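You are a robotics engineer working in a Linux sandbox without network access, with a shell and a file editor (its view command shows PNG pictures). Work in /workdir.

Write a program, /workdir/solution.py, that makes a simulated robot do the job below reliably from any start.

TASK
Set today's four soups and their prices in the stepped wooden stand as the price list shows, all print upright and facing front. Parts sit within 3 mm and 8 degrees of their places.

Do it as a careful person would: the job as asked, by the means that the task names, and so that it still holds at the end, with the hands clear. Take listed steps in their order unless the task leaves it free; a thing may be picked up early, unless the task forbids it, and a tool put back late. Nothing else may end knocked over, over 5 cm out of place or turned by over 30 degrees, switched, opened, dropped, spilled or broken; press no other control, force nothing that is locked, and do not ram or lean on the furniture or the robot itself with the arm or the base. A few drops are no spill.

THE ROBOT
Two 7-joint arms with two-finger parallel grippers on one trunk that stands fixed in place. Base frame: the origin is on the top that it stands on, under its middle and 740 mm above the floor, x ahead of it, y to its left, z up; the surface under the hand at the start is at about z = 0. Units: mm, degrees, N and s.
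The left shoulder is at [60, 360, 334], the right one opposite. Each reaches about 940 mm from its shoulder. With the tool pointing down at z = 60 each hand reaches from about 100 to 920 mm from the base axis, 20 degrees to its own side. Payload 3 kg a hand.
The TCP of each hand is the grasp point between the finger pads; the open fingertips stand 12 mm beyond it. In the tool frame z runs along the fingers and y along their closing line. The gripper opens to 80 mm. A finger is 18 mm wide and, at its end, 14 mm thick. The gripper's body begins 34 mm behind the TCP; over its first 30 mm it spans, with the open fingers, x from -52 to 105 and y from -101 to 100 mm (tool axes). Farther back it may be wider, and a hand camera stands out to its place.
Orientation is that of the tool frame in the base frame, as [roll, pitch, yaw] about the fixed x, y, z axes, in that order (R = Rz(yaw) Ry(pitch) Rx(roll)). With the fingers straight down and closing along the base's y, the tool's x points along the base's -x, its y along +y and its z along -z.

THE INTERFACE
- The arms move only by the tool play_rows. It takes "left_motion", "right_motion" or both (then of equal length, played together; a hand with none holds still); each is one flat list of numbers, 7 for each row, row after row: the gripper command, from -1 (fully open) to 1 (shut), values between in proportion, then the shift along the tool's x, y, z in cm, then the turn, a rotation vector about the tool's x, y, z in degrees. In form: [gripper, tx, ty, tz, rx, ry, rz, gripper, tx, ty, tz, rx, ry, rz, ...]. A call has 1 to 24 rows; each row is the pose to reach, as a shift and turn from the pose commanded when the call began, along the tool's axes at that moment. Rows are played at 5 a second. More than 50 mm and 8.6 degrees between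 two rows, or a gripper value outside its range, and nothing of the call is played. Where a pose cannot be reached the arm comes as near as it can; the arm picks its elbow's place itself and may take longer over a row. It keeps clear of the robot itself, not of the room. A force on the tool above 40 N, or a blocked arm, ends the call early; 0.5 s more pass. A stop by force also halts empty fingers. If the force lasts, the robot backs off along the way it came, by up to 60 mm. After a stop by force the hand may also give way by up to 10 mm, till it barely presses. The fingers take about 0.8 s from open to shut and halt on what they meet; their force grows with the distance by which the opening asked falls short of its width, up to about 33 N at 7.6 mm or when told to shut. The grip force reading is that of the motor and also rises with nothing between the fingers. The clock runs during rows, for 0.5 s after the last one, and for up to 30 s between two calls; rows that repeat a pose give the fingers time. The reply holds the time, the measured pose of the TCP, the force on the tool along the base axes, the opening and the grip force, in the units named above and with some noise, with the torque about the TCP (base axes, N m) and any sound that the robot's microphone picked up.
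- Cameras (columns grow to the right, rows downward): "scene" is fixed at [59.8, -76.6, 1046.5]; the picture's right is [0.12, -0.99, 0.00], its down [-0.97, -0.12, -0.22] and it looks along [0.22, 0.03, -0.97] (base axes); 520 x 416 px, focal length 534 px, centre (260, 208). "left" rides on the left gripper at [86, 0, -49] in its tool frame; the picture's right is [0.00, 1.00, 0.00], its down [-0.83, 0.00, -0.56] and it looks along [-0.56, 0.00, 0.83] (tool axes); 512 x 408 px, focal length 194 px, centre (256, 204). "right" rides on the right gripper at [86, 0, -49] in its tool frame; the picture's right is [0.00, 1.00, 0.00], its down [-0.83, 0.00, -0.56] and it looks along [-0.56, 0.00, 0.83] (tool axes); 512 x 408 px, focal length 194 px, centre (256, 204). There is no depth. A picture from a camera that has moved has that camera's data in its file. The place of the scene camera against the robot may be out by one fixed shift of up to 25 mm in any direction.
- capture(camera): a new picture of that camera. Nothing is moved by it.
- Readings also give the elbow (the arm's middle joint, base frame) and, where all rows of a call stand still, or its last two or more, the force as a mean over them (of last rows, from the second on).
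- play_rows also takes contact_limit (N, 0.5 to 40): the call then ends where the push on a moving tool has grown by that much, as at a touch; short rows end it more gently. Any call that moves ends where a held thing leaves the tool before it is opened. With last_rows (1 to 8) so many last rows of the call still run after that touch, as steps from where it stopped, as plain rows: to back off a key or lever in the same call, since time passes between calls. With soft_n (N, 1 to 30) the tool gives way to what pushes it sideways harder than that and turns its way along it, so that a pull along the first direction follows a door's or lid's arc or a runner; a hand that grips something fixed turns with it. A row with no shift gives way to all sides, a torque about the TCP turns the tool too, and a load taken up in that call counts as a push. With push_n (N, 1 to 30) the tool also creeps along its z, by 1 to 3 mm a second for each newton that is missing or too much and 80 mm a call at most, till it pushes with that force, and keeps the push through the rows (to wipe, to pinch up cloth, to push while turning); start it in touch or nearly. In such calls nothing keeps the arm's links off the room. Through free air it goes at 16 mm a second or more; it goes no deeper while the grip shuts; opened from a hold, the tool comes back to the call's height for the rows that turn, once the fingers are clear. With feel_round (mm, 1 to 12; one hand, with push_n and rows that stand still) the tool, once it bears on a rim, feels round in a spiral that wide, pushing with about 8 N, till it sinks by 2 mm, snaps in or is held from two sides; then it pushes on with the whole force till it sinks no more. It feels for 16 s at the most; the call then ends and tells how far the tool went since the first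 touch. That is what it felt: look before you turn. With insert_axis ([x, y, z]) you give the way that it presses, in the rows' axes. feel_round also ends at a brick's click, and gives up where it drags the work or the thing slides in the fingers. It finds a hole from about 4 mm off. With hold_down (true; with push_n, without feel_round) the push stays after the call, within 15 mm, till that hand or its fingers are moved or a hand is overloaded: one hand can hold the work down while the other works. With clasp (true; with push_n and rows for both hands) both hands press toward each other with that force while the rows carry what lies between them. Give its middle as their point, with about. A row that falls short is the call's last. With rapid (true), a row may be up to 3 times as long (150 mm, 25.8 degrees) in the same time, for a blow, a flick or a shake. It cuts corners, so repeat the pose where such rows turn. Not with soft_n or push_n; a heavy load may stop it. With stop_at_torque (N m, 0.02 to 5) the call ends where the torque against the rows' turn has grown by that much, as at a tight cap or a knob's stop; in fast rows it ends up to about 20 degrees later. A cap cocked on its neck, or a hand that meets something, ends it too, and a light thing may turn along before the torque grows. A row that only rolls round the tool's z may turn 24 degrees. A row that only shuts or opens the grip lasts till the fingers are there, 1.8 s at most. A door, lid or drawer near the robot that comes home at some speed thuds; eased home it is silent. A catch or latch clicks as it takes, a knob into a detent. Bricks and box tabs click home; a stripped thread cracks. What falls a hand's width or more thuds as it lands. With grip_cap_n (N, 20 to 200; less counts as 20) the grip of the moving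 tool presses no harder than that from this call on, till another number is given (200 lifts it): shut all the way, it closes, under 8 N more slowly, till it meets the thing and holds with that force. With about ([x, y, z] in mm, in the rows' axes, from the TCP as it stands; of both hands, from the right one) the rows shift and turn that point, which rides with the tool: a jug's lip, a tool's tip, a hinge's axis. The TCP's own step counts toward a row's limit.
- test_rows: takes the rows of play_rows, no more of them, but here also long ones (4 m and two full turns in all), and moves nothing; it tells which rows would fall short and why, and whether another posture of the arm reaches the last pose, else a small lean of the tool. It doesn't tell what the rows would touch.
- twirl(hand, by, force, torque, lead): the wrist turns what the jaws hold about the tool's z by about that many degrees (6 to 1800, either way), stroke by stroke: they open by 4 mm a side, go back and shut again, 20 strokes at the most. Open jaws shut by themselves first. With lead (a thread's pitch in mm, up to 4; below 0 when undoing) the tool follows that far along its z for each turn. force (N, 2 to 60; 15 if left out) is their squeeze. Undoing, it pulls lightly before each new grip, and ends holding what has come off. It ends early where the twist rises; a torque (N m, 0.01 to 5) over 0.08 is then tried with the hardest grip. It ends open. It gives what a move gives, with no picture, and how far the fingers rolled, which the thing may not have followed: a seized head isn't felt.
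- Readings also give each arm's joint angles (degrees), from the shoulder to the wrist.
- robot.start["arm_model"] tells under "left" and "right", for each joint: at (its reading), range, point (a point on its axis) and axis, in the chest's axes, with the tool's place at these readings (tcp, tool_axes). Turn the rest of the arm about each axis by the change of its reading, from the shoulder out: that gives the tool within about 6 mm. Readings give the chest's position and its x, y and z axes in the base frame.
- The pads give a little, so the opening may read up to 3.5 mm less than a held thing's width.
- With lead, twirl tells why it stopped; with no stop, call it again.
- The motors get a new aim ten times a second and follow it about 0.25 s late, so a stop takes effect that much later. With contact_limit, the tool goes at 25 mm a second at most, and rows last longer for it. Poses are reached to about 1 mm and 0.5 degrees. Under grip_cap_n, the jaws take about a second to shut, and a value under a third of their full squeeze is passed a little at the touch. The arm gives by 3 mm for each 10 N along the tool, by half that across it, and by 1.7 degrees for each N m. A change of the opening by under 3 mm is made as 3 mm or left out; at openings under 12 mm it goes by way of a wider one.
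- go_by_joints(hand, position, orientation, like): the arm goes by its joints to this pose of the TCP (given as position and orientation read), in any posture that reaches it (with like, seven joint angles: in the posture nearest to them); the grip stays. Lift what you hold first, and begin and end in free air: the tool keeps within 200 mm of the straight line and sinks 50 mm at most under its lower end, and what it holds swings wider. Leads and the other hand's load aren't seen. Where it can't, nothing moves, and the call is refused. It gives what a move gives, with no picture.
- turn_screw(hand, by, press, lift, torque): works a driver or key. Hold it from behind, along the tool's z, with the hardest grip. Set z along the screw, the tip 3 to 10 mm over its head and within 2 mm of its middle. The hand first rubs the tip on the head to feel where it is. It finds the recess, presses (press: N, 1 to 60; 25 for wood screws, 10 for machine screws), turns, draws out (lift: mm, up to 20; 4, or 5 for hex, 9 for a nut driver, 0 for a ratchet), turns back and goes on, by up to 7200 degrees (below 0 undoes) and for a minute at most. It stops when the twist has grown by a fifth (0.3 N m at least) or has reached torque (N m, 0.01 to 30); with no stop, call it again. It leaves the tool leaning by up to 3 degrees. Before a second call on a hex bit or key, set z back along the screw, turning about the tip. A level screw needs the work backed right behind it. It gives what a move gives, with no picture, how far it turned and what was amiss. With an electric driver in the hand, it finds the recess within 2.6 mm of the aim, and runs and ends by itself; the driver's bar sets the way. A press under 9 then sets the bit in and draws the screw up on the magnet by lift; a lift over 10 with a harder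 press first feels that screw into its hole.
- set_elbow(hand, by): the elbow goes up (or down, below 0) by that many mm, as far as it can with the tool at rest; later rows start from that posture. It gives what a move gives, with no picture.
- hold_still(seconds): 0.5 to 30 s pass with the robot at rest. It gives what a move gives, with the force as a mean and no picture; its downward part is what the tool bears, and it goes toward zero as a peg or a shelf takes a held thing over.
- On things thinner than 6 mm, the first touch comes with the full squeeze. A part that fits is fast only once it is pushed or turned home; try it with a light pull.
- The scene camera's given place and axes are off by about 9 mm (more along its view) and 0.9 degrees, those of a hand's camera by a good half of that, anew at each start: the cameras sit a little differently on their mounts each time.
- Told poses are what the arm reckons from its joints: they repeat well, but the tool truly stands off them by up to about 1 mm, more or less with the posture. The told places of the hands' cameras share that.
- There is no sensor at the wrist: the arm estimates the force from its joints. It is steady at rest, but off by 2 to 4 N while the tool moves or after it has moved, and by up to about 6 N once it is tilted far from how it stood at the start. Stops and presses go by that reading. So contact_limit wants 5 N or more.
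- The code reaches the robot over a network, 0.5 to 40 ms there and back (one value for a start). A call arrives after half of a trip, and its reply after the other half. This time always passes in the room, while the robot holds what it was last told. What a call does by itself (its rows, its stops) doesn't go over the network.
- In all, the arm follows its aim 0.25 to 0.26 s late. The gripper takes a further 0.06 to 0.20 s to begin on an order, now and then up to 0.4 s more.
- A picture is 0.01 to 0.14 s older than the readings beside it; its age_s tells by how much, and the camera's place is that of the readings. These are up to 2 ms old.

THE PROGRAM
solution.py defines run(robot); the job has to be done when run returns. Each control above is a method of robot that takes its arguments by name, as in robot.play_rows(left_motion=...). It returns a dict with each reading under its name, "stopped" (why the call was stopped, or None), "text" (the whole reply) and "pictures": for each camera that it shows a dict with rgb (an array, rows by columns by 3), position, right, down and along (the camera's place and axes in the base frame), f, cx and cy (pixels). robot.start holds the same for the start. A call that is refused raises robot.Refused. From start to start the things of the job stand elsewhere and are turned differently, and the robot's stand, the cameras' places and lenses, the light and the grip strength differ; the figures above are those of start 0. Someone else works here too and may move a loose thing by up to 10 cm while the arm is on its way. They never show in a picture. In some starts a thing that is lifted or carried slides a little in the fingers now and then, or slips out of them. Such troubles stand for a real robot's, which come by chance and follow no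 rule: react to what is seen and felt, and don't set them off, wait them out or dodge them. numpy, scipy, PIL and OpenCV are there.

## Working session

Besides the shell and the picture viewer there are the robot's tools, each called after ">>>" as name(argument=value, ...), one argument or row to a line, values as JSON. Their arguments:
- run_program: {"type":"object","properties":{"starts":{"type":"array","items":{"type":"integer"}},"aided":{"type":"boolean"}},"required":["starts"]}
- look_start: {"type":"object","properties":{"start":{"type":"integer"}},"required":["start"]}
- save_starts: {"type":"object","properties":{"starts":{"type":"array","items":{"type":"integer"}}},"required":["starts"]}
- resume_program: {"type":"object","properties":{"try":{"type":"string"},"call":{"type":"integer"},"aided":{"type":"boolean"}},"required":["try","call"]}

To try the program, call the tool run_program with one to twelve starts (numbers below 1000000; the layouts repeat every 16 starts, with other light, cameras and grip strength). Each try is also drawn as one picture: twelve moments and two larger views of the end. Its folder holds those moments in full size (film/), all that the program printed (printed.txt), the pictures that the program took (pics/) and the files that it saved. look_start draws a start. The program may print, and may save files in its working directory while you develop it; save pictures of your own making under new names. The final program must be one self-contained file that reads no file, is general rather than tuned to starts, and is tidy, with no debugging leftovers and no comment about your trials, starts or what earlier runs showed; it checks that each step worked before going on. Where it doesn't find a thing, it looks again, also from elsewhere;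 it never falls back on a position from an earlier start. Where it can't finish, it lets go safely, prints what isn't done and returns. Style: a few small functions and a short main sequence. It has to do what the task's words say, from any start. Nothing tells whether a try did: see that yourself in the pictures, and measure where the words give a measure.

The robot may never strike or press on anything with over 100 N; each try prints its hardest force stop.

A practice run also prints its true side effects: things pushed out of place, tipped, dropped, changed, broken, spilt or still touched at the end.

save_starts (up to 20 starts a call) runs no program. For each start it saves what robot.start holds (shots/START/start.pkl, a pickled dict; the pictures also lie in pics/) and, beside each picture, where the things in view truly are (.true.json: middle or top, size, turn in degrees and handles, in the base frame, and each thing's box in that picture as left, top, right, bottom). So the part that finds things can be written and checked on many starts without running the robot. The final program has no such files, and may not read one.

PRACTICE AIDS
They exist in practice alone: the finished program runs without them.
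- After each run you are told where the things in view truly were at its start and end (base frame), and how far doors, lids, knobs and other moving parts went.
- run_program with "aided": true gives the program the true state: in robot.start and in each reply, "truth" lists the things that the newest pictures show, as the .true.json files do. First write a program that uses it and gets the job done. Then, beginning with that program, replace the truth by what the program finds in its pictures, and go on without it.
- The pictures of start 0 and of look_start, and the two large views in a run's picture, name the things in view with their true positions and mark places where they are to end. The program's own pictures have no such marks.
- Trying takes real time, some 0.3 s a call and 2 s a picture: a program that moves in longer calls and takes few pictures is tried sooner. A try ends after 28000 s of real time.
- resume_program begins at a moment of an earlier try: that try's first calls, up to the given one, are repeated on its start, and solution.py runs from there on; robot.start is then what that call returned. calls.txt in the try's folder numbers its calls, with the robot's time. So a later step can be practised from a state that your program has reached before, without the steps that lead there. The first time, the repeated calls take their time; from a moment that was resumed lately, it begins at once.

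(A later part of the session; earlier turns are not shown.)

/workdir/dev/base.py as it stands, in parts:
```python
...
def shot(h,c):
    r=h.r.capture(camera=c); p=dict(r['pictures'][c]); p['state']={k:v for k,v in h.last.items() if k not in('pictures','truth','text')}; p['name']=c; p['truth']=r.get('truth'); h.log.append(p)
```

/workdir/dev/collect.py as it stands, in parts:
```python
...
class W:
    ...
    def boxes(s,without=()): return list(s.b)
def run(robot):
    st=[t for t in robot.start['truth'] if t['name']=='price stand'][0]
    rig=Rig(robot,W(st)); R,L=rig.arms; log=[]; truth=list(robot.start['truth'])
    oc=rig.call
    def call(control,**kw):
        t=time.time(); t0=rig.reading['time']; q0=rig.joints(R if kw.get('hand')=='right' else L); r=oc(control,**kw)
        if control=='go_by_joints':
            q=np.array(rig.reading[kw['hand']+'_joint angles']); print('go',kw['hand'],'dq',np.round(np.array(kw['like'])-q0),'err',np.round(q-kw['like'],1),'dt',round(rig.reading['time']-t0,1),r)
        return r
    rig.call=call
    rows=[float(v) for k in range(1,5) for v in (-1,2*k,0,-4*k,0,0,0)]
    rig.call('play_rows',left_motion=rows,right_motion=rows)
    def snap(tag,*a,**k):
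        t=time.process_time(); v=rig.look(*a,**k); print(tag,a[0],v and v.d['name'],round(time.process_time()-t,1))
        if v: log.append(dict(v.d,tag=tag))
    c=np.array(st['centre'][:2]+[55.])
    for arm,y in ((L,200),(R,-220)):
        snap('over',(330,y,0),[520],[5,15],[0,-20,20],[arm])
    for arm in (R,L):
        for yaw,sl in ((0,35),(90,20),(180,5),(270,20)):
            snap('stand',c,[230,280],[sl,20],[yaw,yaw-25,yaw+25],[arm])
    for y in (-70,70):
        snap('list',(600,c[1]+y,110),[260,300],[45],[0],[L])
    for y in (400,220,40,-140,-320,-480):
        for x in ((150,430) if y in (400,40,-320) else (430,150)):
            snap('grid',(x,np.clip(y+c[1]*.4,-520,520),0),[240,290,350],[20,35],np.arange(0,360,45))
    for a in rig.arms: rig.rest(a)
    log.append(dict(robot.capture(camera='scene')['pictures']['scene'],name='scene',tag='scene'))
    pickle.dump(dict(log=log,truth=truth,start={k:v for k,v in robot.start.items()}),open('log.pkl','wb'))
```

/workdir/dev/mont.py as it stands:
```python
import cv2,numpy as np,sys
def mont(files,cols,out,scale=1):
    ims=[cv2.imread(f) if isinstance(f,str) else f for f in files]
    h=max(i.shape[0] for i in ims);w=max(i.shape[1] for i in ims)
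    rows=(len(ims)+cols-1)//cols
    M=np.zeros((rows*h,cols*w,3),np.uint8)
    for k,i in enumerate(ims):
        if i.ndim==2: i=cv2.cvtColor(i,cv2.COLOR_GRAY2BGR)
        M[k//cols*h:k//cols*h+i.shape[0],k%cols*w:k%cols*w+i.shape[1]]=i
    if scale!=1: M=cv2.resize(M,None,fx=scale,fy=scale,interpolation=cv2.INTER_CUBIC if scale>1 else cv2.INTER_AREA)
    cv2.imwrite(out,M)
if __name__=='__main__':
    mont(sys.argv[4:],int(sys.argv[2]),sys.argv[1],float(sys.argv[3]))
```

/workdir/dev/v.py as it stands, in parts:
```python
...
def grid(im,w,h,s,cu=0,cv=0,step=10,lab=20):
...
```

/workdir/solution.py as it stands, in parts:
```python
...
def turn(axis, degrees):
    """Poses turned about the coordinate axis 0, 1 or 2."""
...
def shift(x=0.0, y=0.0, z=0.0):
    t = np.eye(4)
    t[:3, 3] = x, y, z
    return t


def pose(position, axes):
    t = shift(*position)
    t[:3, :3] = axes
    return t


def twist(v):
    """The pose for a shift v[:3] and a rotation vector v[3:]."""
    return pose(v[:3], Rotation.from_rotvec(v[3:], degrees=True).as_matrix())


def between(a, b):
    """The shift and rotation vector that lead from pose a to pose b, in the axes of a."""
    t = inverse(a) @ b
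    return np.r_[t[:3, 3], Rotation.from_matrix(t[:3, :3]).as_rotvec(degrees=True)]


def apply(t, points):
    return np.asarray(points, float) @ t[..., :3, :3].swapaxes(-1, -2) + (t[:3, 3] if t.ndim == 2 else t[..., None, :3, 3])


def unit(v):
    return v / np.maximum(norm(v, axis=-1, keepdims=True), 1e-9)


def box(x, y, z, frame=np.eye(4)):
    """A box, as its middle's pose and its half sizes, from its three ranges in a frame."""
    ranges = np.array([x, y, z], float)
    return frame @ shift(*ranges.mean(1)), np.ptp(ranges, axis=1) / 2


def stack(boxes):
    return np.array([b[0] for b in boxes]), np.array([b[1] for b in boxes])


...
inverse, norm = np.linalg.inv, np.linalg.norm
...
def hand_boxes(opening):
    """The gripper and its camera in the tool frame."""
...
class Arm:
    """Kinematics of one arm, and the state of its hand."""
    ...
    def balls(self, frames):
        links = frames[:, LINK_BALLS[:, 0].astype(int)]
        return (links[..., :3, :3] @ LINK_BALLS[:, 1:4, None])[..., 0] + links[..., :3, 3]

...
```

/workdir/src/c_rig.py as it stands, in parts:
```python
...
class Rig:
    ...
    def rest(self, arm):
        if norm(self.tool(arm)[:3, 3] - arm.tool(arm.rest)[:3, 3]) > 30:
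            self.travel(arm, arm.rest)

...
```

View /workdir/dev/a.png

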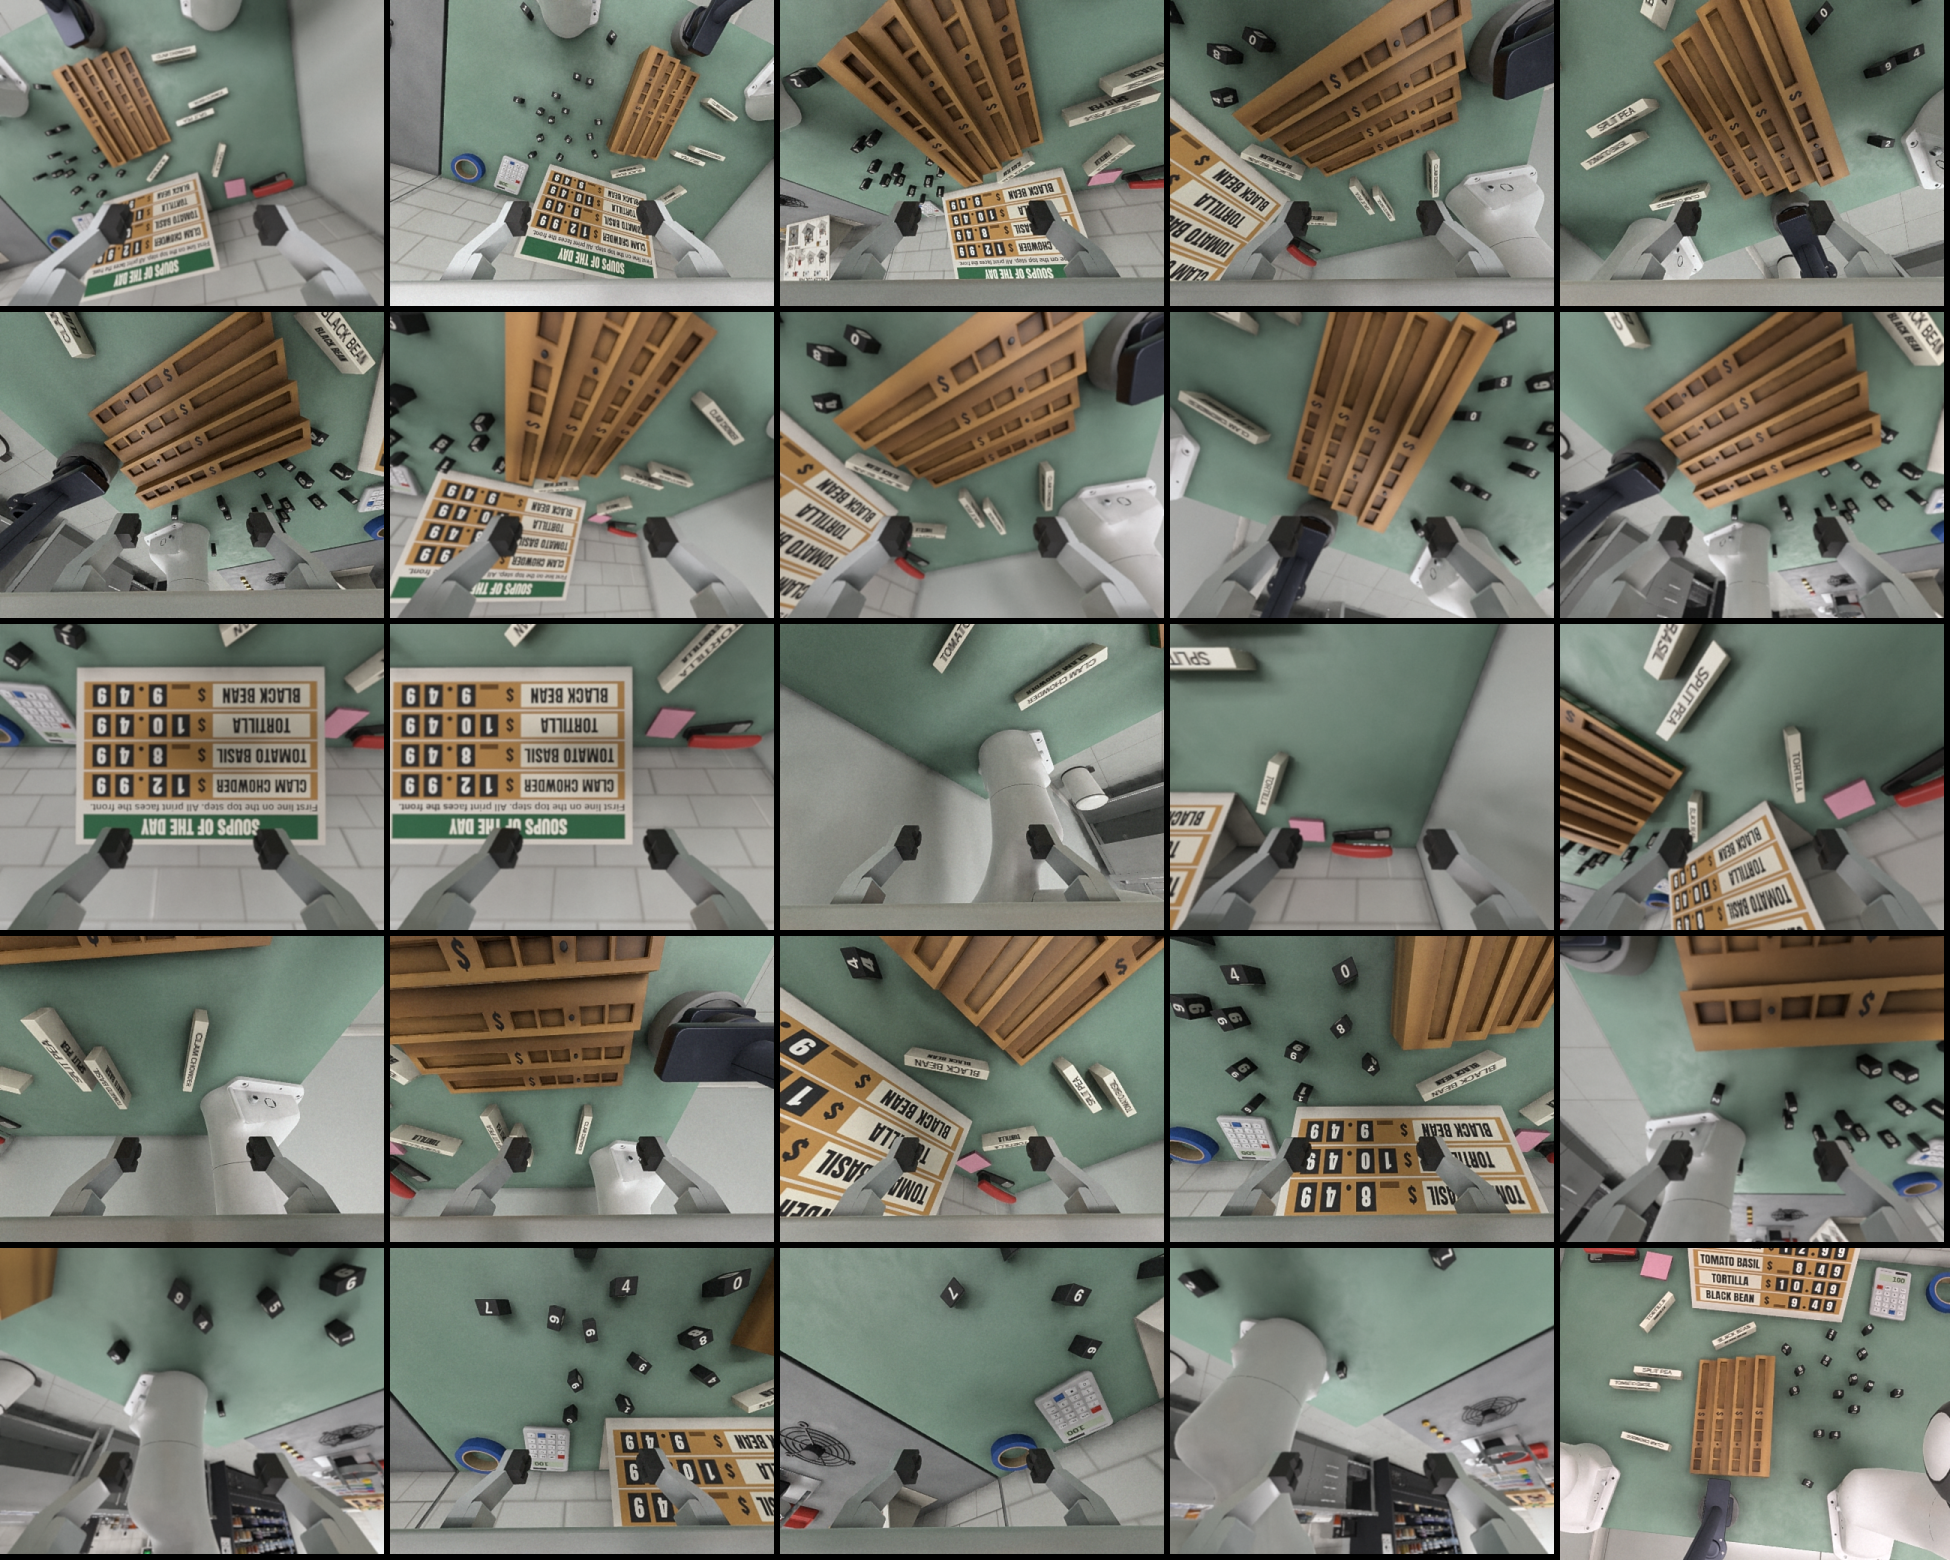

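```bash
cd /workdir; python3 - <<'E'
s=open('dev/collect.py').read()
a=s.index("    for arm,y in ((L,200)"); b=s.index("    for a in rig.arms: rig.rest(a)")
s=s[:a]+'''    rng=np.random.default_rng(int(abs(c[0]*c[1])))
    for arm,sg in ((L,1),(R,-1)):
        snap('over',(360,sg*200,0),[480],[0,10],[0,-20,20],[arm])
        snap('over',(200,sg*330,0),[430,480],[0,10,20],[180,160,200],[arm])
        for yaw,sl in ((0,25),(90,0),(180,15),(270,0)):
            snap('stand',c,[240,290],[sl,15],[yaw,yaw-25,yaw+25],[arm])
        snap('list',(600,c[1],110),[260,300],[45],[0],[arm])
        mine=[t for t in truth[1:] if (t['centre'][1]>c[1]-130)==(sg>0) and 'price' not in t['name']]
        for i in rng.permutation(len(mine))[:5]:
            t=mine[i]; y=t['yaw']+90
            snap('part',t['centre'],[160,200,250],[25,10,40],[y,y-30,y+30],[arm])
'''+s[b:]
s=s.replace("print('go'","0 and print('go'").replace("print(tag,a[0],v and v.d['name'],round(time.process_time()-t,1))","v or print(tag,'none')")
open('dev/collect.py','w').write(s)
E
cat src/a_geo.py src/b_arm.py src/c_rig.py dev/collect.py > solution.py
```

```text
(no output)
```

>>> run_program(
  starts=[16,17,18,19,20,21,22,23],
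  aided=true,
)

```text
start 16: the program ran to its end; ended at 97 s after 56 calls; force stops 0; side effects: none; picture: runs/006_start16/film.png
truly, at the start (base frame, mm): price stand middle [237.0, -7.0, 44.0], turned -177.0 degrees; number one block middle [113.0, -455.0, 18.0], turned 66.0 degrees; number nine block middle [517.0, -345.0, 18.0], turned 124.0 degrees; number nine block middle [358.0, -356.0, 18.0], turned 164.0 degrees; tomato basil name bar middle [294.0, 262.0, 18.0], turned -88.0 degrees; number eight block middle [381.0, -169.0, 18.0], turned -57.0 degrees; number four block middle [327.0, -277.0, 18.0], turned 93.0 degrees; number nine block middle [446.0, -334.0, 18.0], turned -149.0 degrees; tortilla name bar middle [508.0, 236.0, 18.0], turned -30.0 degrees; number one block middle [493.0, -247.0, 18.0], turned -114.0 degrees; number zero block middle [324.0, -160.0, 18.0], turned -66.0 degrees; number four block middle [218.0, -274.0, 18.0], turned -86.0 degrees; number nine block middle [217.0, -232.0, 18.0], turned -82.0 degrees; black bean name bar middle [461.0, 16.0, 18.0], turned -57.0 degrees; number nine block middle [372.0, -313.0, 18.0], turned -168.0 degrees; number four block middle [438.0, -129.0, 18.0], turned -130.0 degrees
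truly, at the end (base frame, mm): price stand middle [237.0, -7.0, 44.0], turned -177.0 degrees; clam chowder name bar middle [150.0, 207.0, 18.0], turned 81.0 degrees; number one block middle [113.0, -455.0, 18.0], turned 66.0 degrees; number nine block middle [517.0, -345.0, 18.0], turned 124.0 degrees; number nine block middle [358.0, -356.0, 18.0], turned 164.0 degrees; tomato basil name bar middle [294.0, 262.0, 18.0], turned -88.0 degrees; number eight block middle [381.0, -169.0, 18.0], turned -57.0 degrees; number four block middle [327.0, -277.0, 18.0], turned 93.0 degrees; number nine block middle [446.0, -334.0, 18.0], turned -149.0 degrees; tortilla name bar middle [508.0, 236.0, 18.0], turned -30.0 degrees; number one block middle [493.0, -247.0, 18.0], turned -114.0 degrees; number zero block middle [324.0, -160.0, 18.0], turned -66.0 degrees; number four block middle [218.0, -274.0, 18.0], turned -86.0 degrees; number nine block middle [217.0, -232.0, 18.0], turned -82.0 degrees; black bean name bar middle [461.0, 16.0, 18.0], turned -57.0 degrees; number nine block middle [372.0, -313.0, 18.0], turned -168.0 degrees
part none

start 17: the program ran to its end; ended at 117 s after 62 calls; force stops 0; side effects: none; picture: runs/006_start17/film.png
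truly, at the start (base frame, mm): price stand middle [376.0, -99.0, 44.0], turned -77.0 degrees; clam chowder name bar middle [238.0, 344.0, 18.0], turned 114.0 degrees; number one block middle [252.0, -345.0, 18.0], turned -126.0 degrees; number two block middle [578.0, -301.0, 18.0], turned 40.0 degrees; number nine block middle [410.0, -309.0, 18.0], turned 111.0 degrees; number nine block middle [94.0, -31.0, 18.0], turned -82.0 degrees; tomato basil name bar middle [201.0, 100.0, 18.0], turned 103.0 degrees; number eight block middle [507.0, -470.0, 18.0], turned 179.0 degrees; number four block middle [178.0, -80.0, 18.0], turned -150.0 degrees; number nine block middle [208.0, -306.0, 18.0], turned 56.0 degrees; tortilla name bar middle [427.0, 196.0, 18.0], turned 133.0 degrees; number one block middle [386.0, -421.0, 18.0], turned -126.0 degrees; number zero block middle [466.0, -343.0, 18.0], turned -86.0 degrees; number four block middle [437.0, -412.0, 18.0], turned -31.0 degrees; number nine block middle [395.0, -505.0, 18.0], turned 98.0 degrees; black bean name bar middle [274.0, 160.0, 18.0], turned -105.0 degrees
truly, at the end (base frame, mm): price stand middle [376.0, -99.0, 44.0], turned -77.0 degrees; clam chowder name bar middle [238.0, 344.0, 18.0], turned 114.0 degrees; number one block middle [252.0, -345.0, 18.0], turned -126.0 degrees; number two block middle [578.0, -301.0, 18.0], turned 40.0 degrees; number nine block middle [410.0, -309.0, 18.0], turned 111.0 degrees; number nine block middle [94.0, -31.0, 18.0], turned -82.0 degrees; tomato basil name bar middle [201.0, 100.0, 18.0], turned 103.0 degrees; number eight block middle [507.0, -470.0, 18.0], turned 179.0 degrees; number four block middle [178.0, -80.0, 18.0], turned -150.0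 degrees; number nine block middle [208.0, -306.0, 18.0], turned 56.0 degrees; tortilla name bar middle [427.0, 196.0, 18.0], turned 133.0 degrees; number one block middle [386.0, -421.0, 18.0], turned -126.0 degrees; number zero block middle [466.0, -343.0, 18.0], turned -86.0 degrees; number four block middle [437.0, -412.0, 18.0], turned -31.0 degrees; number nine block middle [395.0, -505.0, 18.0], turned 98.0 degrees; black bean name bar middle [274.0, 160.0, 18.0], turned -105.0 degrees

start 18: the program ran to its end; ended at 105 s after 56 calls; force stops 0; side effects: none; picture: runs/006_start18/film.png
truly, at the start (base frame, mm): price stand middle [358.0, -42.0, 44.0], turned -91.0 degrees; clam chowder name bar middle [279.0, 304.0, 18.0], turned -96.0 degrees; number one block middle [271.0, -434.0, 18.0], turned 99.0 degrees; number two block middle [173.0, -178.0, 18.0], turned 84.0 degrees; number nine block middle [219.0, -169.0, 18.0], turned -31.0 degrees; number nine block middle [294.0, -502.0, 18.0], turned 148.0 degrees; tomato basil name bar middle [118.0, -31.0, 18.0], turned -179.0 degrees; number eight block middle [85.0, -166.0, 18.0], turned 65.0 degrees; number four block middle [486.0, -532.0, 18.0], turned 113.0 degrees; tortilla name bar middle [401.0, 231.0, 18.0], turned -100.0 degrees; number one block middle [388.0, -313.0, 18.0], turned -125.0 degrees; number zero block middle [521.0, -328.0, 18.0], turned 137.0 degrees; number four block middle [151.0, -235.0, 18.0], turned -166.0 degrees; number nine block middle [189.0, -112.0, 18.0], turned 142.0 degrees; black bean name bar middle [161.0, 85.0, 18.0], turned 32.0 degrees; number nine block middle [146.0, 11.0, 18.0], turned -14.0 degrees
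truly, at the end (base frame, mm): price stand middle [358.0, -42.0, 44.0], turned -91.0 degrees; clam chowder name bar middle [279.0, 304.0, 18.0], turned -96.0 degrees; number one block middle [271.0, -434.0, 18.0], turned 99.0 degrees; number two block middle [173.0, -178.0, 18.0], turned 84.0 degrees; number nine block middle [219.0, -169.0, 18.0], turned -31.0 degrees; number nine block middle [294.0, -502.0, 18.0], turned 148.0 degrees; tomato basil name bar middle [118.0, -31.0, 18.0], turned -179.0 degrees; number eight block middle [85.0, -166.0, 18.0], turned 65.0 degrees; number four block middle [486.0, -532.0, 18.0], turned 113.0 degrees; number nine block middle [145.0, -462.0, 18.0], turned 166.0 degrees; tortilla name bar middle [401.0, 231.0, 18.0], turned -100.0 degrees; number one block middle [388.0, -313.0, 18.0], turned -125.0 degrees; number zero block middle [521.0, -328.0, 18.0], turned 137.0 degrees; number four block middle [151.0, -235.0, 18.0], turned -166.0 degrees; number nine block middle [189.0, -112.0, 18.0], turned 142.0 degrees; black bean name bar middle [161.0, 85.0, 18.0], turned 32.0 degrees
viewpoint given up: go_by_joints was refused: it found no way there; nothing moved
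viewpoint given up: go_by_joints was refused: it found no way there; nothing moved
viewpoint given up: go_by_joints was refused: it found no way there; nothing moved
part none
part none

start 19: the program ran to its end; ended at 109 s after 59 calls; force stops 0; side effects: none; picture: runs/006_start19/film.png
truly, at the start (base frame, mm): price stand middle [359.0, 139.0, 44.0], turned -95.0 degrees; clam chowder name bar middle [380.0, 501.0, 18.0], turned 4.0 degrees; number one block middle [204.0, -226.0, 18.0], turned 32.0 degrees; number two block middle [249.0, -190.0, 18.0], turned -166.0 degrees; number nine block middle [106.0, -28.0, 18.0], turned 143.0 degrees; number nine block middle [168.0, -42.0, 18.0], turned 43.0 degrees; tomato basil name bar middle [176.0, 294.0, 18.0], turned -108.0 degrees; number eight block middle [133.0, 26.0, 18.0], turned -173.0 degrees; number four block middle [273.0, -340.0, 18.0], turned -30.0 degrees; number nine block middle [203.0, 2.0, 18.0], turned 55.0 degrees; tortilla name bar middle [459.0, 424.0, 18.0], turned 0.0 degrees; number one block middle [400.0, -240.0, 18.0], turned -140.0 degrees; number zero block middle [391.0, -180.0, 18.0], turned -176.0 degrees; number four block middle [431.0, -79.0, 18.0], turned 127.0 degrees; number nine block middle [527.0, -274.0, 18.0], turned 37.0 degrees; black bean name bar middle [258.0, 416.0, 18.0], turned -108.0 degrees
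truly, at the end (base frame, mm): price stand middle [359.0, 139.0, 44.0], turned -95.0 degrees; clam chowder name bar middle [380.0, 501.0, 18.0], turned 4.0 degrees; number one block middle [204.0, -226.0, 18.0], turned 32.0 degrees; number two block middle [249.0, -190.0, 18.0], turned -166.0 degrees; number nine block middle [106.0, -28.0, 18.0], turned 143.0 degrees; number nine block middle [168.0, -42.0, 18.0], turned 43.0 degrees; tomato basil name bar middle [176.0, 294.0, 18.0], turned -108.0 degrees; number eight block middle [133.0, 26.0, 18.0], turned -173.0 degrees; number four block middle [273.0, -340.0, 18.0], turned -30.0 degrees; number nine block middle [203.0, 2.0, 18.0], turned 55.0 degrees; tortilla name bar middle [459.0, 424.0, 18.0], turned 0.0 degrees; number one block middle [400.0, -240.0, 18.0], turned -140.0 degrees; number zero block middle [391.0, -180.0, 18.0], turned -176.0 degrees; number four block middle [431.0, -79.0, 18.0], turned 127.0 degrees; number nine block middle [527.0, -274.0, 18.0], turned 37.0 degrees; black bean name bar middle [258.0, 416.0, 18.0], turned -108.0 degrees
part none

start 20: the program ran to its end; ended at 108 s after 57 calls; force stops 0; side effects: none; picture: runs/006_start20/film.png
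truly, at the start (base frame, mm): price stand middle [318.0, -64.0, 44.0], turned 86.0 degrees; clam chowder name bar middle [453.0, 252.0, 18.0], turned 95.0 degrees; number one block middle [294.0, -386.0, 18.0], turned -142.0 degrees; number two block middle [450.0, -356.0, 18.0], turned -120.0 degrees; number nine block middle [492.0, -347.0, 18.0], turned 131.0 degrees; number nine block middle [341.0, -372.0, 18.0], turned 138.0 degrees; tomato basil name bar middle [177.0, 206.0, 18.0], turned 142.0 degrees; number eight block middle [132.0, -458.0, 18.0], turned -168.0 degrees; number four block middle [343.0, -251.0, 18.0], turned -62.0 degrees; number nine block middle [256.0, -490.0, 18.0], turned -87.0 degrees; tortilla name bar middle [476.0, -22.0, 18.0], turned 76.0 degrees; number one block middle [185.0, -294.0, 18.0], turned -60.0 degrees; number zero block middle [389.0, -535.0, 18.0], turned -132.0 degrees; number four block middle [541.0, -311.0, 18.0], turned -63.0 degrees; number nine block middle [465.0, -232.0, 18.0], turned -90.0 degrees; black bean name bar middle [272.0, 237.0, 18.0], turned 98.0 degrees
truly, at the end (base frame, mm): price stand middle [318.0, -64.0, 44.0], turned 86.0 degrees; clam chowder name bar middle [453.0, 252.0, 18.0], turned 95.0 degrees; number one block middle [294.0, -386.0, 18.0], turned -142.0 degrees; number two block middle [450.0, -356.0, 18.0], turned -120.0 degrees; number nine block middle [492.0, -347.0, 18.0], turned 131.0 degrees; number nine block middle [341.0, -372.0, 18.0], turned 138.0 degrees; tomato basil name bar middle [177.0, 206.0, 18.0], turned 142.0 degrees; number eight block middle [132.0, -458.0, 18.0], turned -168.0 degrees; number four block middle [343.0, -251.0, 18.0], turned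 -62.0 degrees; number nine block middle [256.0, -490.0, 18.0], turned -87.0 degrees; tortilla name bar middle [476.0, -22.0, 18.0], turned 76.0 degrees; number one block middle [185.0, -294.0, 18.0], turned -60.0 degrees; number zero block middle [389.0, -535.0, 18.0], turned -132.0 degrees; number four block middle [541.0, -311.0, 18.0], turned -63.0 degrees; number nine block middle [465.0, -232.0, 18.0], turned -90.0 degrees; black bean name bar middle [272.0, 237.0, 18.0], turned 98.0 degrees

start 21: the program ran to its end; ended at 91 s after 50 calls; force stops 0; side effects: none; picture: runs/006_start21/film.png
truly, at the start (base frame, mm): price stand middle [279.0, -43.0, 44.0], turned -2.0 degrees; clam chowder name bar middle [529.0, 233.0, 18.0], turned 89.0 degrees; number one block middle [458.0, -478.0, 18.0], turned 108.0 degrees; number two block middle [358.0, -351.0, 18.0], turned -143.0 degrees; number nine block middle [308.0, -412.0, 18.0], turned -92.0 degrees; number nine block middle [364.0, -288.0, 18.0], turned 14.0 degrees; number eight block middle [484.0, -231.0, 18.0], turned 17.0 degrees; number four block middle [276.0, -212.0, 18.0], turned -117.0 degrees; number nine block middle [242.0, -295.0, 18.0], turned 120.0 degrees; tortilla name bar middle [415.0, 173.0, 18.0], turned -125.0 degrees; number one block middle [165.0, -429.0, 18.0], turned 145.0 degrees; number zero block middle [294.0, -470.0, 18.0], turned 66.0 degrees; number four block middle [209.0, -241.0, 18.0], turned 92.0 degrees; number nine block middle [386.0, -470.0, 18.0], turned 59.0 degrees; black bean name bar middle [264.0, 210.0, 18.0], turned -118.0 degrees; number nine block middle [255.0, -516.0, 18.0], turned 53.0 degrees
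truly, at the end (base frame, mm): price stand middle [279.0, -43.0, 44.0], turned -2.0 degrees; clam chowder name bar middle [529.0, 233.0, 18.0], turned 89.0 degrees; number one block middle [458.0, -478.0, 18.0], turned 108.0 degrees; number two block middle [358.0, -351.0, 18.0], turned -143.0 degrees; number nine block middle [308.0, -412.0, 18.0], turned -92.0 degrees; number nine block middle [364.0, -288.0, 18.0], turned 14.0 degrees; tomato basil name bar middle [124.0, 178.0, 18.0], turned -64.0 degrees; number eight block middle [484.0, -231.0, 18.0], turned 17.0 degrees; number four block middle [276.0, -212.0, 18.0], turned -117.0 degrees; number nine block middle [242.0, -295.0, 18.0], turned 120.0 degrees; tortilla name bar middle [415.0, 173.0, 18.0], turned -125.0 degrees; number one block middle [165.0, -429.0, 18.0], turned 145.0 degrees; number zero block middle [294.0, -470.0, 18.0], turned 66.0 degrees; number four block middle [209.0, -241.0, 18.0], turned 92.0 degrees; number nine block middle [386.0, -470.0, 18.0], turned 59.0 degrees; black bean name bar middle [264.0, 210.0, 18.0], turned -118.0 degrees
part none
part none

start 22: the program ran to its end; ended at 92 s after 50 calls; force stops 0; side effects: none; picture: runs/006_start22/film.png
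truly, at the start (base frame, mm): price stand middle [337.0, 202.0, 44.0], turned -90.0 degrees; clam chowder name bar middle [411.0, 492.0, 18.0], turned 85.0 degrees; number one block middle [116.0, -26.0, 18.0], turned 153.0 degrees; number two block middle [109.0, 94.0, 18.0], turned 3.0 degrees; number nine block middle [352.0, -227.0, 18.0], turned 91.0 degrees; number nine block middle [438.0, -24.0, 18.0], turned -145.0 degrees; tomato basil name bar middle [148.0, 187.0, 18.0], turned -84.0 degrees; number eight block middle [356.0, -59.0, 18.0], turned -147.0 degrees; number four block middle [423.0, -88.0, 18.0], turned -43.0 degrees; number nine block middle [71.0, 164.0, 18.0], turned 78.0 degrees; tortilla name bar middle [304.0, 583.0, 18.0], turned 171.0 degrees; number one block middle [393.0, 7.0, 18.0], turned -29.0 degrees; number zero block middle [203.0, -102.0, 18.0], turned 176.0 degrees; number four block middle [239.0, -262.0, 18.0], turned -9.0 degrees; number nine block middle [179.0, -158.0, 18.0], turned -41.0 degrees; black bean name bar middle [185.0, 513.0, 18.0], turned 74.0 degrees
truly, at the end (base frame, mm): price stand middle [337.0, 202.0, 44.0], turned -90.0 degrees; clam chowder name bar middle [411.0, 492.0, 18.0], turned 85.0 degrees; number one block middle [116.0, -26.0, 18.0], turned 153.0 degrees; number two block middle [109.0, 94.0, 18.0], turned 3.0 degrees; number nine block middle [352.0, -227.0, 18.0], turned 91.0 degrees; number nine block middle [438.0, -24.0, 18.0], turned -145.0 degrees; tomato basil name bar middle [148.0, 187.0, 18.0], turned -84.0 degrees; number eight block middle [356.0, -59.0, 18.0], turned -147.0 degrees; number four block middle [423.0, -88.0, 18.0], turned -43.0 degrees; number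 nine block middle [71.0, 164.0, 18.0], turned 78.0 degrees; tortilla name bar middle [304.0, 583.0, 18.0], turned 171.0 degrees; number one block middle [393.0, 7.0, 18.0], turned -29.0 degrees; number zero block middle [203.0, -102.0, 18.0], turned 176.0 degrees; number four block middle [239.0, -262.0, 18.0], turned -9.0 degrees; number nine block middle [179.0, -158.0, 18.0], turned -41.0 degrees; black bean name bar middle [185.0, 513.0, 18.0], turned 74.0 degrees
part none
part none
part none

start 23: the program ran to its end; ended at 106 s after 57 calls; force stops 0; side effects: none; picture: runs/006_start23/film.png
truly, at the start (base frame, mm): price stand middle [331.0, 109.0, 44.0], turned 89.0 degrees; clam chowder name bar middle [187.0, 304.0, 18.0], turned 81.0 degrees; number one block middle [456.0, -91.0, 18.0], turned 114.0 degrees; number two block middle [90.0, -77.0, 18.0], turned 149.0 degrees; number nine block middle [198.0, -299.0, 18.0], turned 116.0 degrees; number nine block middle [475.0, -44.0, 18.0], turned 137.0 degrees; tomato basil name bar middle [123.0, 169.0, 18.0], turned 166.0 degrees; number eight block middle [455.0, -154.0, 18.0], turned -102.0 degrees; number four block middle [98.0, -17.0, 18.0], turned 123.0 degrees; number nine block middle [239.0, -191.0, 18.0], turned 48.0 degrees; tortilla name bar middle [464.0, 377.0, 18.0], turned -18.0 degrees; number one block middle [268.0, -309.0, 18.0], turned -140.0 degrees; number zero block middle [214.0, -123.0, 18.0], turned 77.0 degrees; number four block middle [168.0, -227.0, 18.0], turned -115.0 degrees; number nine block middle [296.0, -223.0, 18.0], turned 29.0 degrees; black bean name bar middle [271.0, 418.0, 18.0], turned -97.0 degrees
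truly, at the end (base frame, mm): price stand middle [331.0, 109.0, 44.0], turned 89.0 degrees; clam chowder name bar middle [187.0, 304.0, 18.0], turned 81.0 degrees; number one block middle [456.0, -91.0, 18.0], turned 114.0 degrees; number two block middle [90.0, -77.0, 18.0], turned 149.0 degrees; number nine block middle [198.0, -299.0, 18.0], turned 116.0 degrees; number nine block middle [475.0, -44.0, 18.0], turned 137.0 degrees; tomato basil name bar middle [123.0, 169.0, 18.0], turned 166.0 degrees; number eight block middle [455.0, -154.0, 18.0], turned -102.0 degrees; number four block middle [98.0, -17.0, 18.0], turned 123.0 degrees; number nine block middle [239.0, -191.0, 18.0], turned 48.0 degrees; tortilla name bar middle [464.0, 377.0, 18.0], turned -18.0 degrees; number one block middle [268.0, -309.0, 18.0], turned -140.0 degrees; number zero block middle [214.0, -123.0, 18.0], turned 77.0 degrees; number four block middle [168.0, -227.0, 18.0], turned -115.0 degrees; number nine block middle [296.0, -223.0, 18.0], turned 29.0 degrees; black bean name bar middle [271.0, 418.0, 18.0], turned -97.0 degrees
part none
```

```bash
cd /workdir
cat > src/d_see.py <<'E'

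# ------------------------------------------------------------------ seeing

class View:
    """A picture of a hand camera."""

    def __init__(self, shot, arm, tool):
        axes = Rotation.from_matrix(np.array([shot["right"], shot["down"], shot["along"]], float).T).as_matrix()
        self.told, self.arm, self.tool = pose(shot["position"], axes), arm, tool
        self.focal, self.centre = shot["f"], np.array([shot["cx"], shot["cy"]]) - 0.5
        self.size = np.array(shot["rgb"].shape[1::-1])
        self.opening = arm.opening
        self.balls = np.zeros((0, 4))
        rgb = cv2.GaussianBlur(np.asarray(shot["rgb"], np.float32), (0, 0), 0.5)
        self.rgb = rgb
        self.grey = rgb.mean(2)
        self.redness = (rgb[..., 0] - rgb[..., 1]) / (rgb[..., 0] + rgb[..., 1] + 30)

    @property
    def camera(self):
        return self.told @ self.arm.mount_error

    def project(self, points, camera=None):
        local = apply(inverse(self.camera if camera is None else camera), points)
        return self.centre + self.focal * local[..., :2] / np.maximum(local[..., 2:], 1e-3)

    def sample(self, image, pixels):
        return ndimage.map_coordinates(image, [pixels[..., 1], pixels[..., 0]], order=1, mode="nearest")

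    def sees(self, points, boxes=(), border=3):
        """Which points lie in the picture and are hidden neither by the robot nor by these boxes."""
        pixels, eye = self.project(points), self.camera[:3, 3]
        seen = ((pixels > border) & (pixels < self.size - 1 - border)).all(-1)
        hand = [(self.tool @ where, half + 2) for where, half in hand_boxes(self.opening)[:6]]
        seen[seen] = ~hidden(eye, points[seen], hand + list(boxes), self.balls)
        return seen


def hidden(eye, points, boxes, balls):
    """Which points are hidden from the eye by boxes or balls."""
    rays = points - eye
    blocked = np.zeros(len(points), bool)
    for where, half in boxes:
        begin, along = (eye - where[:3, 3]) @ where[:3, :3], rays @ where[:3, :3] + 1e-9
        a, b = (-half - begin) / along, (half - begin) / along
        enter, leave = np.minimum(a, b).max(1), np.maximum(a, b).min(1)
        blocked |= (enter < leave) & (enter > 0) & (enter < 1 - 1.5 / norm(rays, axis=1))
    if len(balls):
        ahead = unit(rays) @ (balls[:, :3] - eye).T
        aside = ((balls[:, :3] - eye) ** 2).sum(1) - ahead ** 2
        blocked |= ((aside < balls[:, 3] ** 2) & (ahead > 0) & (ahead < norm(rays, axis=1)[:, None])).any(1)
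    return blocked


def outline(corners, spacing, inset=2.0):
    """Points along a polygon, each with its direction: shape (n, 2, 3)."""
    corners, out = np.array(corners, float), []
    for a, b in zip(corners[:-1], corners[1:]):
        length = norm(b - a)
        out += [(a + unit(b - a) * s, unit(b - a)) for s in np.linspace(inset, length - inset, 1 + int(length / spacing))]
    return np.array(out)


def rectangle(x, y, z, spacing):
    """The outline of a level rectangle, anticlockwise seen from above."""
    return outline([(x[i], y[j], z) for i, j in ((0, 0), (1, 0), (1, 1), (0, 1), (0, 0))], spacing)


def find_edges(view, image, edges, reach, least):
    """Search across model edges for a rise of the image to their left; gives pixels, normals and which were found."""
    pixels = view.project(edges[:, 0])
    along = unit(view.project(edges[:, 0] + 0.5 * edges[:, 1]) - pixels)
    normals = np.c_[along[:, 1], -along[:, 0]]
    steps = np.arange(-reach - 1, reach + 1.01, 0.5)
    lines = pixels[:, None] + steps[:, None] * normals[:, None]
    profile = np.mean([view.sample(image, lines + s * along[:, None]) for s in (-1, 0, 1)], 0)
    rise, steps = (profile[:, 2:] - profile[:, :-2]), steps[1:-1]
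    peaks = (rise[:, 1:-1] >= rise[:, :-2]) & (rise[:, 1:-1] > rise[:, 2:]) & (rise[:, 1:-1] > least)
    best = 1 + (peaks * np.sqrt(np.abs(rise[:, 1:-1])) * np.exp(-(steps[1:-1] / reach) ** 2)).argmax(1)
    a, b, c = (rise[np.arange(len(best)), best + k] for k in (-1, 0, 1))
    offset = steps[best] + 0.25 * np.clip((a - c) / np.minimum(a - 2 * b + c, -1e-9), -1, 1)
    return pixels + offset[:, None] * normals, normals, peaks.any(1)


def fit(where, spread, views, model, reaches, arms=()):
    """Fit a pose, and the camera mounts of these arms, to the edges in the views.

    spread tells how far each of the pose's six freedoms may be off. model(view, pose) lists the visible edges
    as (image, edges in the thing's frame, least rise). Gives the pose and the share of edges that agree with it.
    """
    spread = np.r_[np.maximum(spread, 1e-4), np.tile([5, 5, 5, 0.6, 0.6, 0.6], len(arms))]
    x = np.r_[np.zeros(6), *[between(np.eye(4), arm.mount_error) for arm in arms]]

    def misses(x, matches):
        mounts = {arm: twist(x[6 * i + 6:6 * i + 12]) for i, arm in enumerate(arms)}
        placed = where @ twist(x[:6])
        return np.concatenate([((view.project(apply(placed, points), view.told @ mounts.get(view.arm, view.arm.mount_error))
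                                 - pixels) * normals).sum(1) for view, points, pixels, normals in matches])

    for reach in reaches:
        placed, matches, count = where @ twist(x[:6]), [], 0
        for view in views:
            for image, edges, least in model(view, placed):
                if len(edges):
                    moved = np.stack([apply(placed, edges[:, 0]), edges[:, 1] @ placed[:3, :3].T], 1)
                    pixels, normals, found = find_edges(view, image, moved, reach, least)
                    matches.append((view, edges[found, 0], pixels[found], normals[found]))
                    count += len(edges)
        if sum(len(match[1]) for match in matches) < 6:
            return placed, 0.0
        miss = misses(x, matches)
        slopes = np.array([(misses(x + 0.01 * e, matches) - miss) / 0.01 for e in np.eye(len(x))]).T
        step = np.zeros(len(x))
        for scale in np.geomspace(reach, max(reach / 5, 0.4), 6):
            weights = 1 / (1 + ((miss + slopes @ step) / scale) ** 2) ** 2
            step = -np.linalg.solve(slopes.T * weights @ slopes + np.diag(spread ** -2),
                                    slopes.T * weights @ miss + x / spread ** 2)
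        x += step
        for i, arm in enumerate(arms):
            arm.mount_error = twist(x[6 * i + 6:6 * i + 12])
    return where @ twist(x[:6]), (np.abs(miss + slopes @ step) < 1).sum() / count

E
cat > dev/ld.py <<'E'
import sys,glob,pickle,time; sys.path.insert(0,'/workdir/dev')
import numpy as np,cv2
from mont import mont
from v import grid
np.set_printoptions(suppress=True,precision=2,linewidth=170)
def load_src(upto=None):
    import types
    m=types.ModuleType('m'); 
    for f in sorted(glob.glob('/workdir/src/*.py')): exec(compile(open(f).read(),f,'exec'),m.__dict__)
    return m
m=load_src(); globals().update({k:v for k,v in m.__dict__.items() if not k.startswith('__')})
def data(path):
    d=pickle.load(open(path,'rb')); arms={h:Arm(h,d['start']) for h in('left','right')}; V=[]
    for s in d['log']:
        if s['name']!='scene':
            v=View(s,arms[s['name']],s['tool']); v.tag=s['tag']; v.raw=s['rgb']; V.append(v)
    return d,arms,V
def tpose(t): return shift(*t['centre'])@turn(2,t['yaw'])
def rectv(v,T,w,h,s,img=None):
    a,b=np.meshgrid((np.arange(int(w*s))+.5)/s-w/2,h/2-(np.arange(int(h*s))+.5)/s)
    p=v.project(apply(T,np.stack([a,b,0*a],-1))).astype(np.float32)
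    return cv2.remap(v.raw[...,::-1].copy() if img is None else img,p[...,0],p[...,1],cv2.INTER_CUBIC)
E
cat > dev/t1.py <<'E'
from ld import *
def steps(T): return [box((-151,151),(-100+50*i,100),(22*i,22*i+22),T) for i in range(4)]
E_=np.concatenate([rectangle((-151,151),(-100+50*i,-50+50*i),22*i+22,8) for i in range(4)])
def model(v,T):
    P=apply(T,E_[:,0]); out=np.cross(E_[:,1],[0,0,1])
    ok=v.sees(P,steps(T))
    Q=apply(T,E_[:,0]+3*out); eye=v.camera[:3,3]; G=eye+(Q-eye)*(eye[2]/(eye[2]-Q[:,2:]))
    ok&=~hidden(eye,G,steps(T),[])
    return [(v.redness,E_[ok],0.02)]
out=[]
for s in range(16,24):
    d,arms,V=data(f'runs/006_start{s}/log.pkl'); T=shift(z=-44)@tpose(d['truth'][0])
    S=[v for v in V if v.tag in('stand',)]
    t=time.time(); T2,sh=fit(T,[20,20,3,.3,.3,5],S,model,[12,8,5,3,2,2],list(arms.values()))
    print(s,between(T,T2),round(sh,2),[between(np.eye(4),a.mount_error) for a in arms.values()],round(time.time()-t,1))
    out.append((T2,S))
rows=[]
for i in (3,0):
  for k in (2,5):
    T2,S=out[k]
    ims=[rectv(v,T2@shift(0,-75+50*i,22*i+22),320,60,6).astype(float) for v in S if v.sees(apply(T2,np.array([(x,-85+50*i,22*i+22) for x in(-150,150)])),steps(T2)).all()]
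    rows.append(grid(np.mean(ims,0).astype(np.uint8),320,60,6,0,0,10,20))
mont(rows,1,'dev/a.png')
E
python3 dev/t1.py
```

```text
16 [-0.54 -1.48 -3.1  -0.95  0.22 -0.16] 0.84 [array([-1.52, -1.41,  3.85,  0.01, -0.03,  0.25]), array([-2.86, -3.74,  1.22, -0.02, -0.03,  0.06])] 0.1
17 [-0.52 -1.7  -1.75 -1.17  0.04  0.27] 0.84 [array([ 0.34,  2.82, -4.83,  0.05,  0.25, -0.09]), array([-3.69,  0.58, -7.7 , -0.51, -0.23,  0.08])] 0.1
18 [ 0.05 -1.8  -2.54 -1.39  0.15  0.25] 0.85 [array([ 0.19,  1.82,  0.06,  0.2 , -0.02,  0.05]), array([ 0.34,  1.83,  3.36,  0.  , -0.05, -0.39])] 0.1
19 [-0.66 -1.92 -3.04 -1.17  0.22  0.03] 0.88 [array([ 4.26,  3.86, -8.07,  0.14,  0.07,  0.32]), array([ 2.97, -2.69,  6.95,  0.08, -0.26, -0.25])] 0.1
20 [ 0.71 -2.51 -4.32 -1.28 -0.03 -0.26] 0.89 [array([ 2.37,  4.19,  1.51,  0.23, -0.42, -0.04]), array([-1.12,  3.19, -4.88,  0.16,  0.08, -0.01])] 0.1
21 [-0.06 -1.63 -3.61 -1.07  0.01 -0.26] 0.94 [array([3.6 , 0.32, 6.38, 0.1 , 0.45, 0.4 ]), array([ 2.74,  3.22, 14.6 , -0.1 ,  0.09, -0.09])] 0.1
22 [ 0.56 -1.55 -2.8  -1.21  0.19 -0.44] 0.85 [array([ 1.85,  4.33, -3.64, -0.18, -0.22,  0.07]), array([ 1.65, -0.43,  0.88,  0.37,  0.06,  0.13])] 0.1
23 [-0.68 -1.94 -3.91 -1.1   0.01 -0.61] 0.91 [array([-1.55, -2.93, -1.28,  0.28,  0.15, -0.05]), array([ 3.27, -1.09,  2.89,  0.39, -0.09,  0.31])] 0.1
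```

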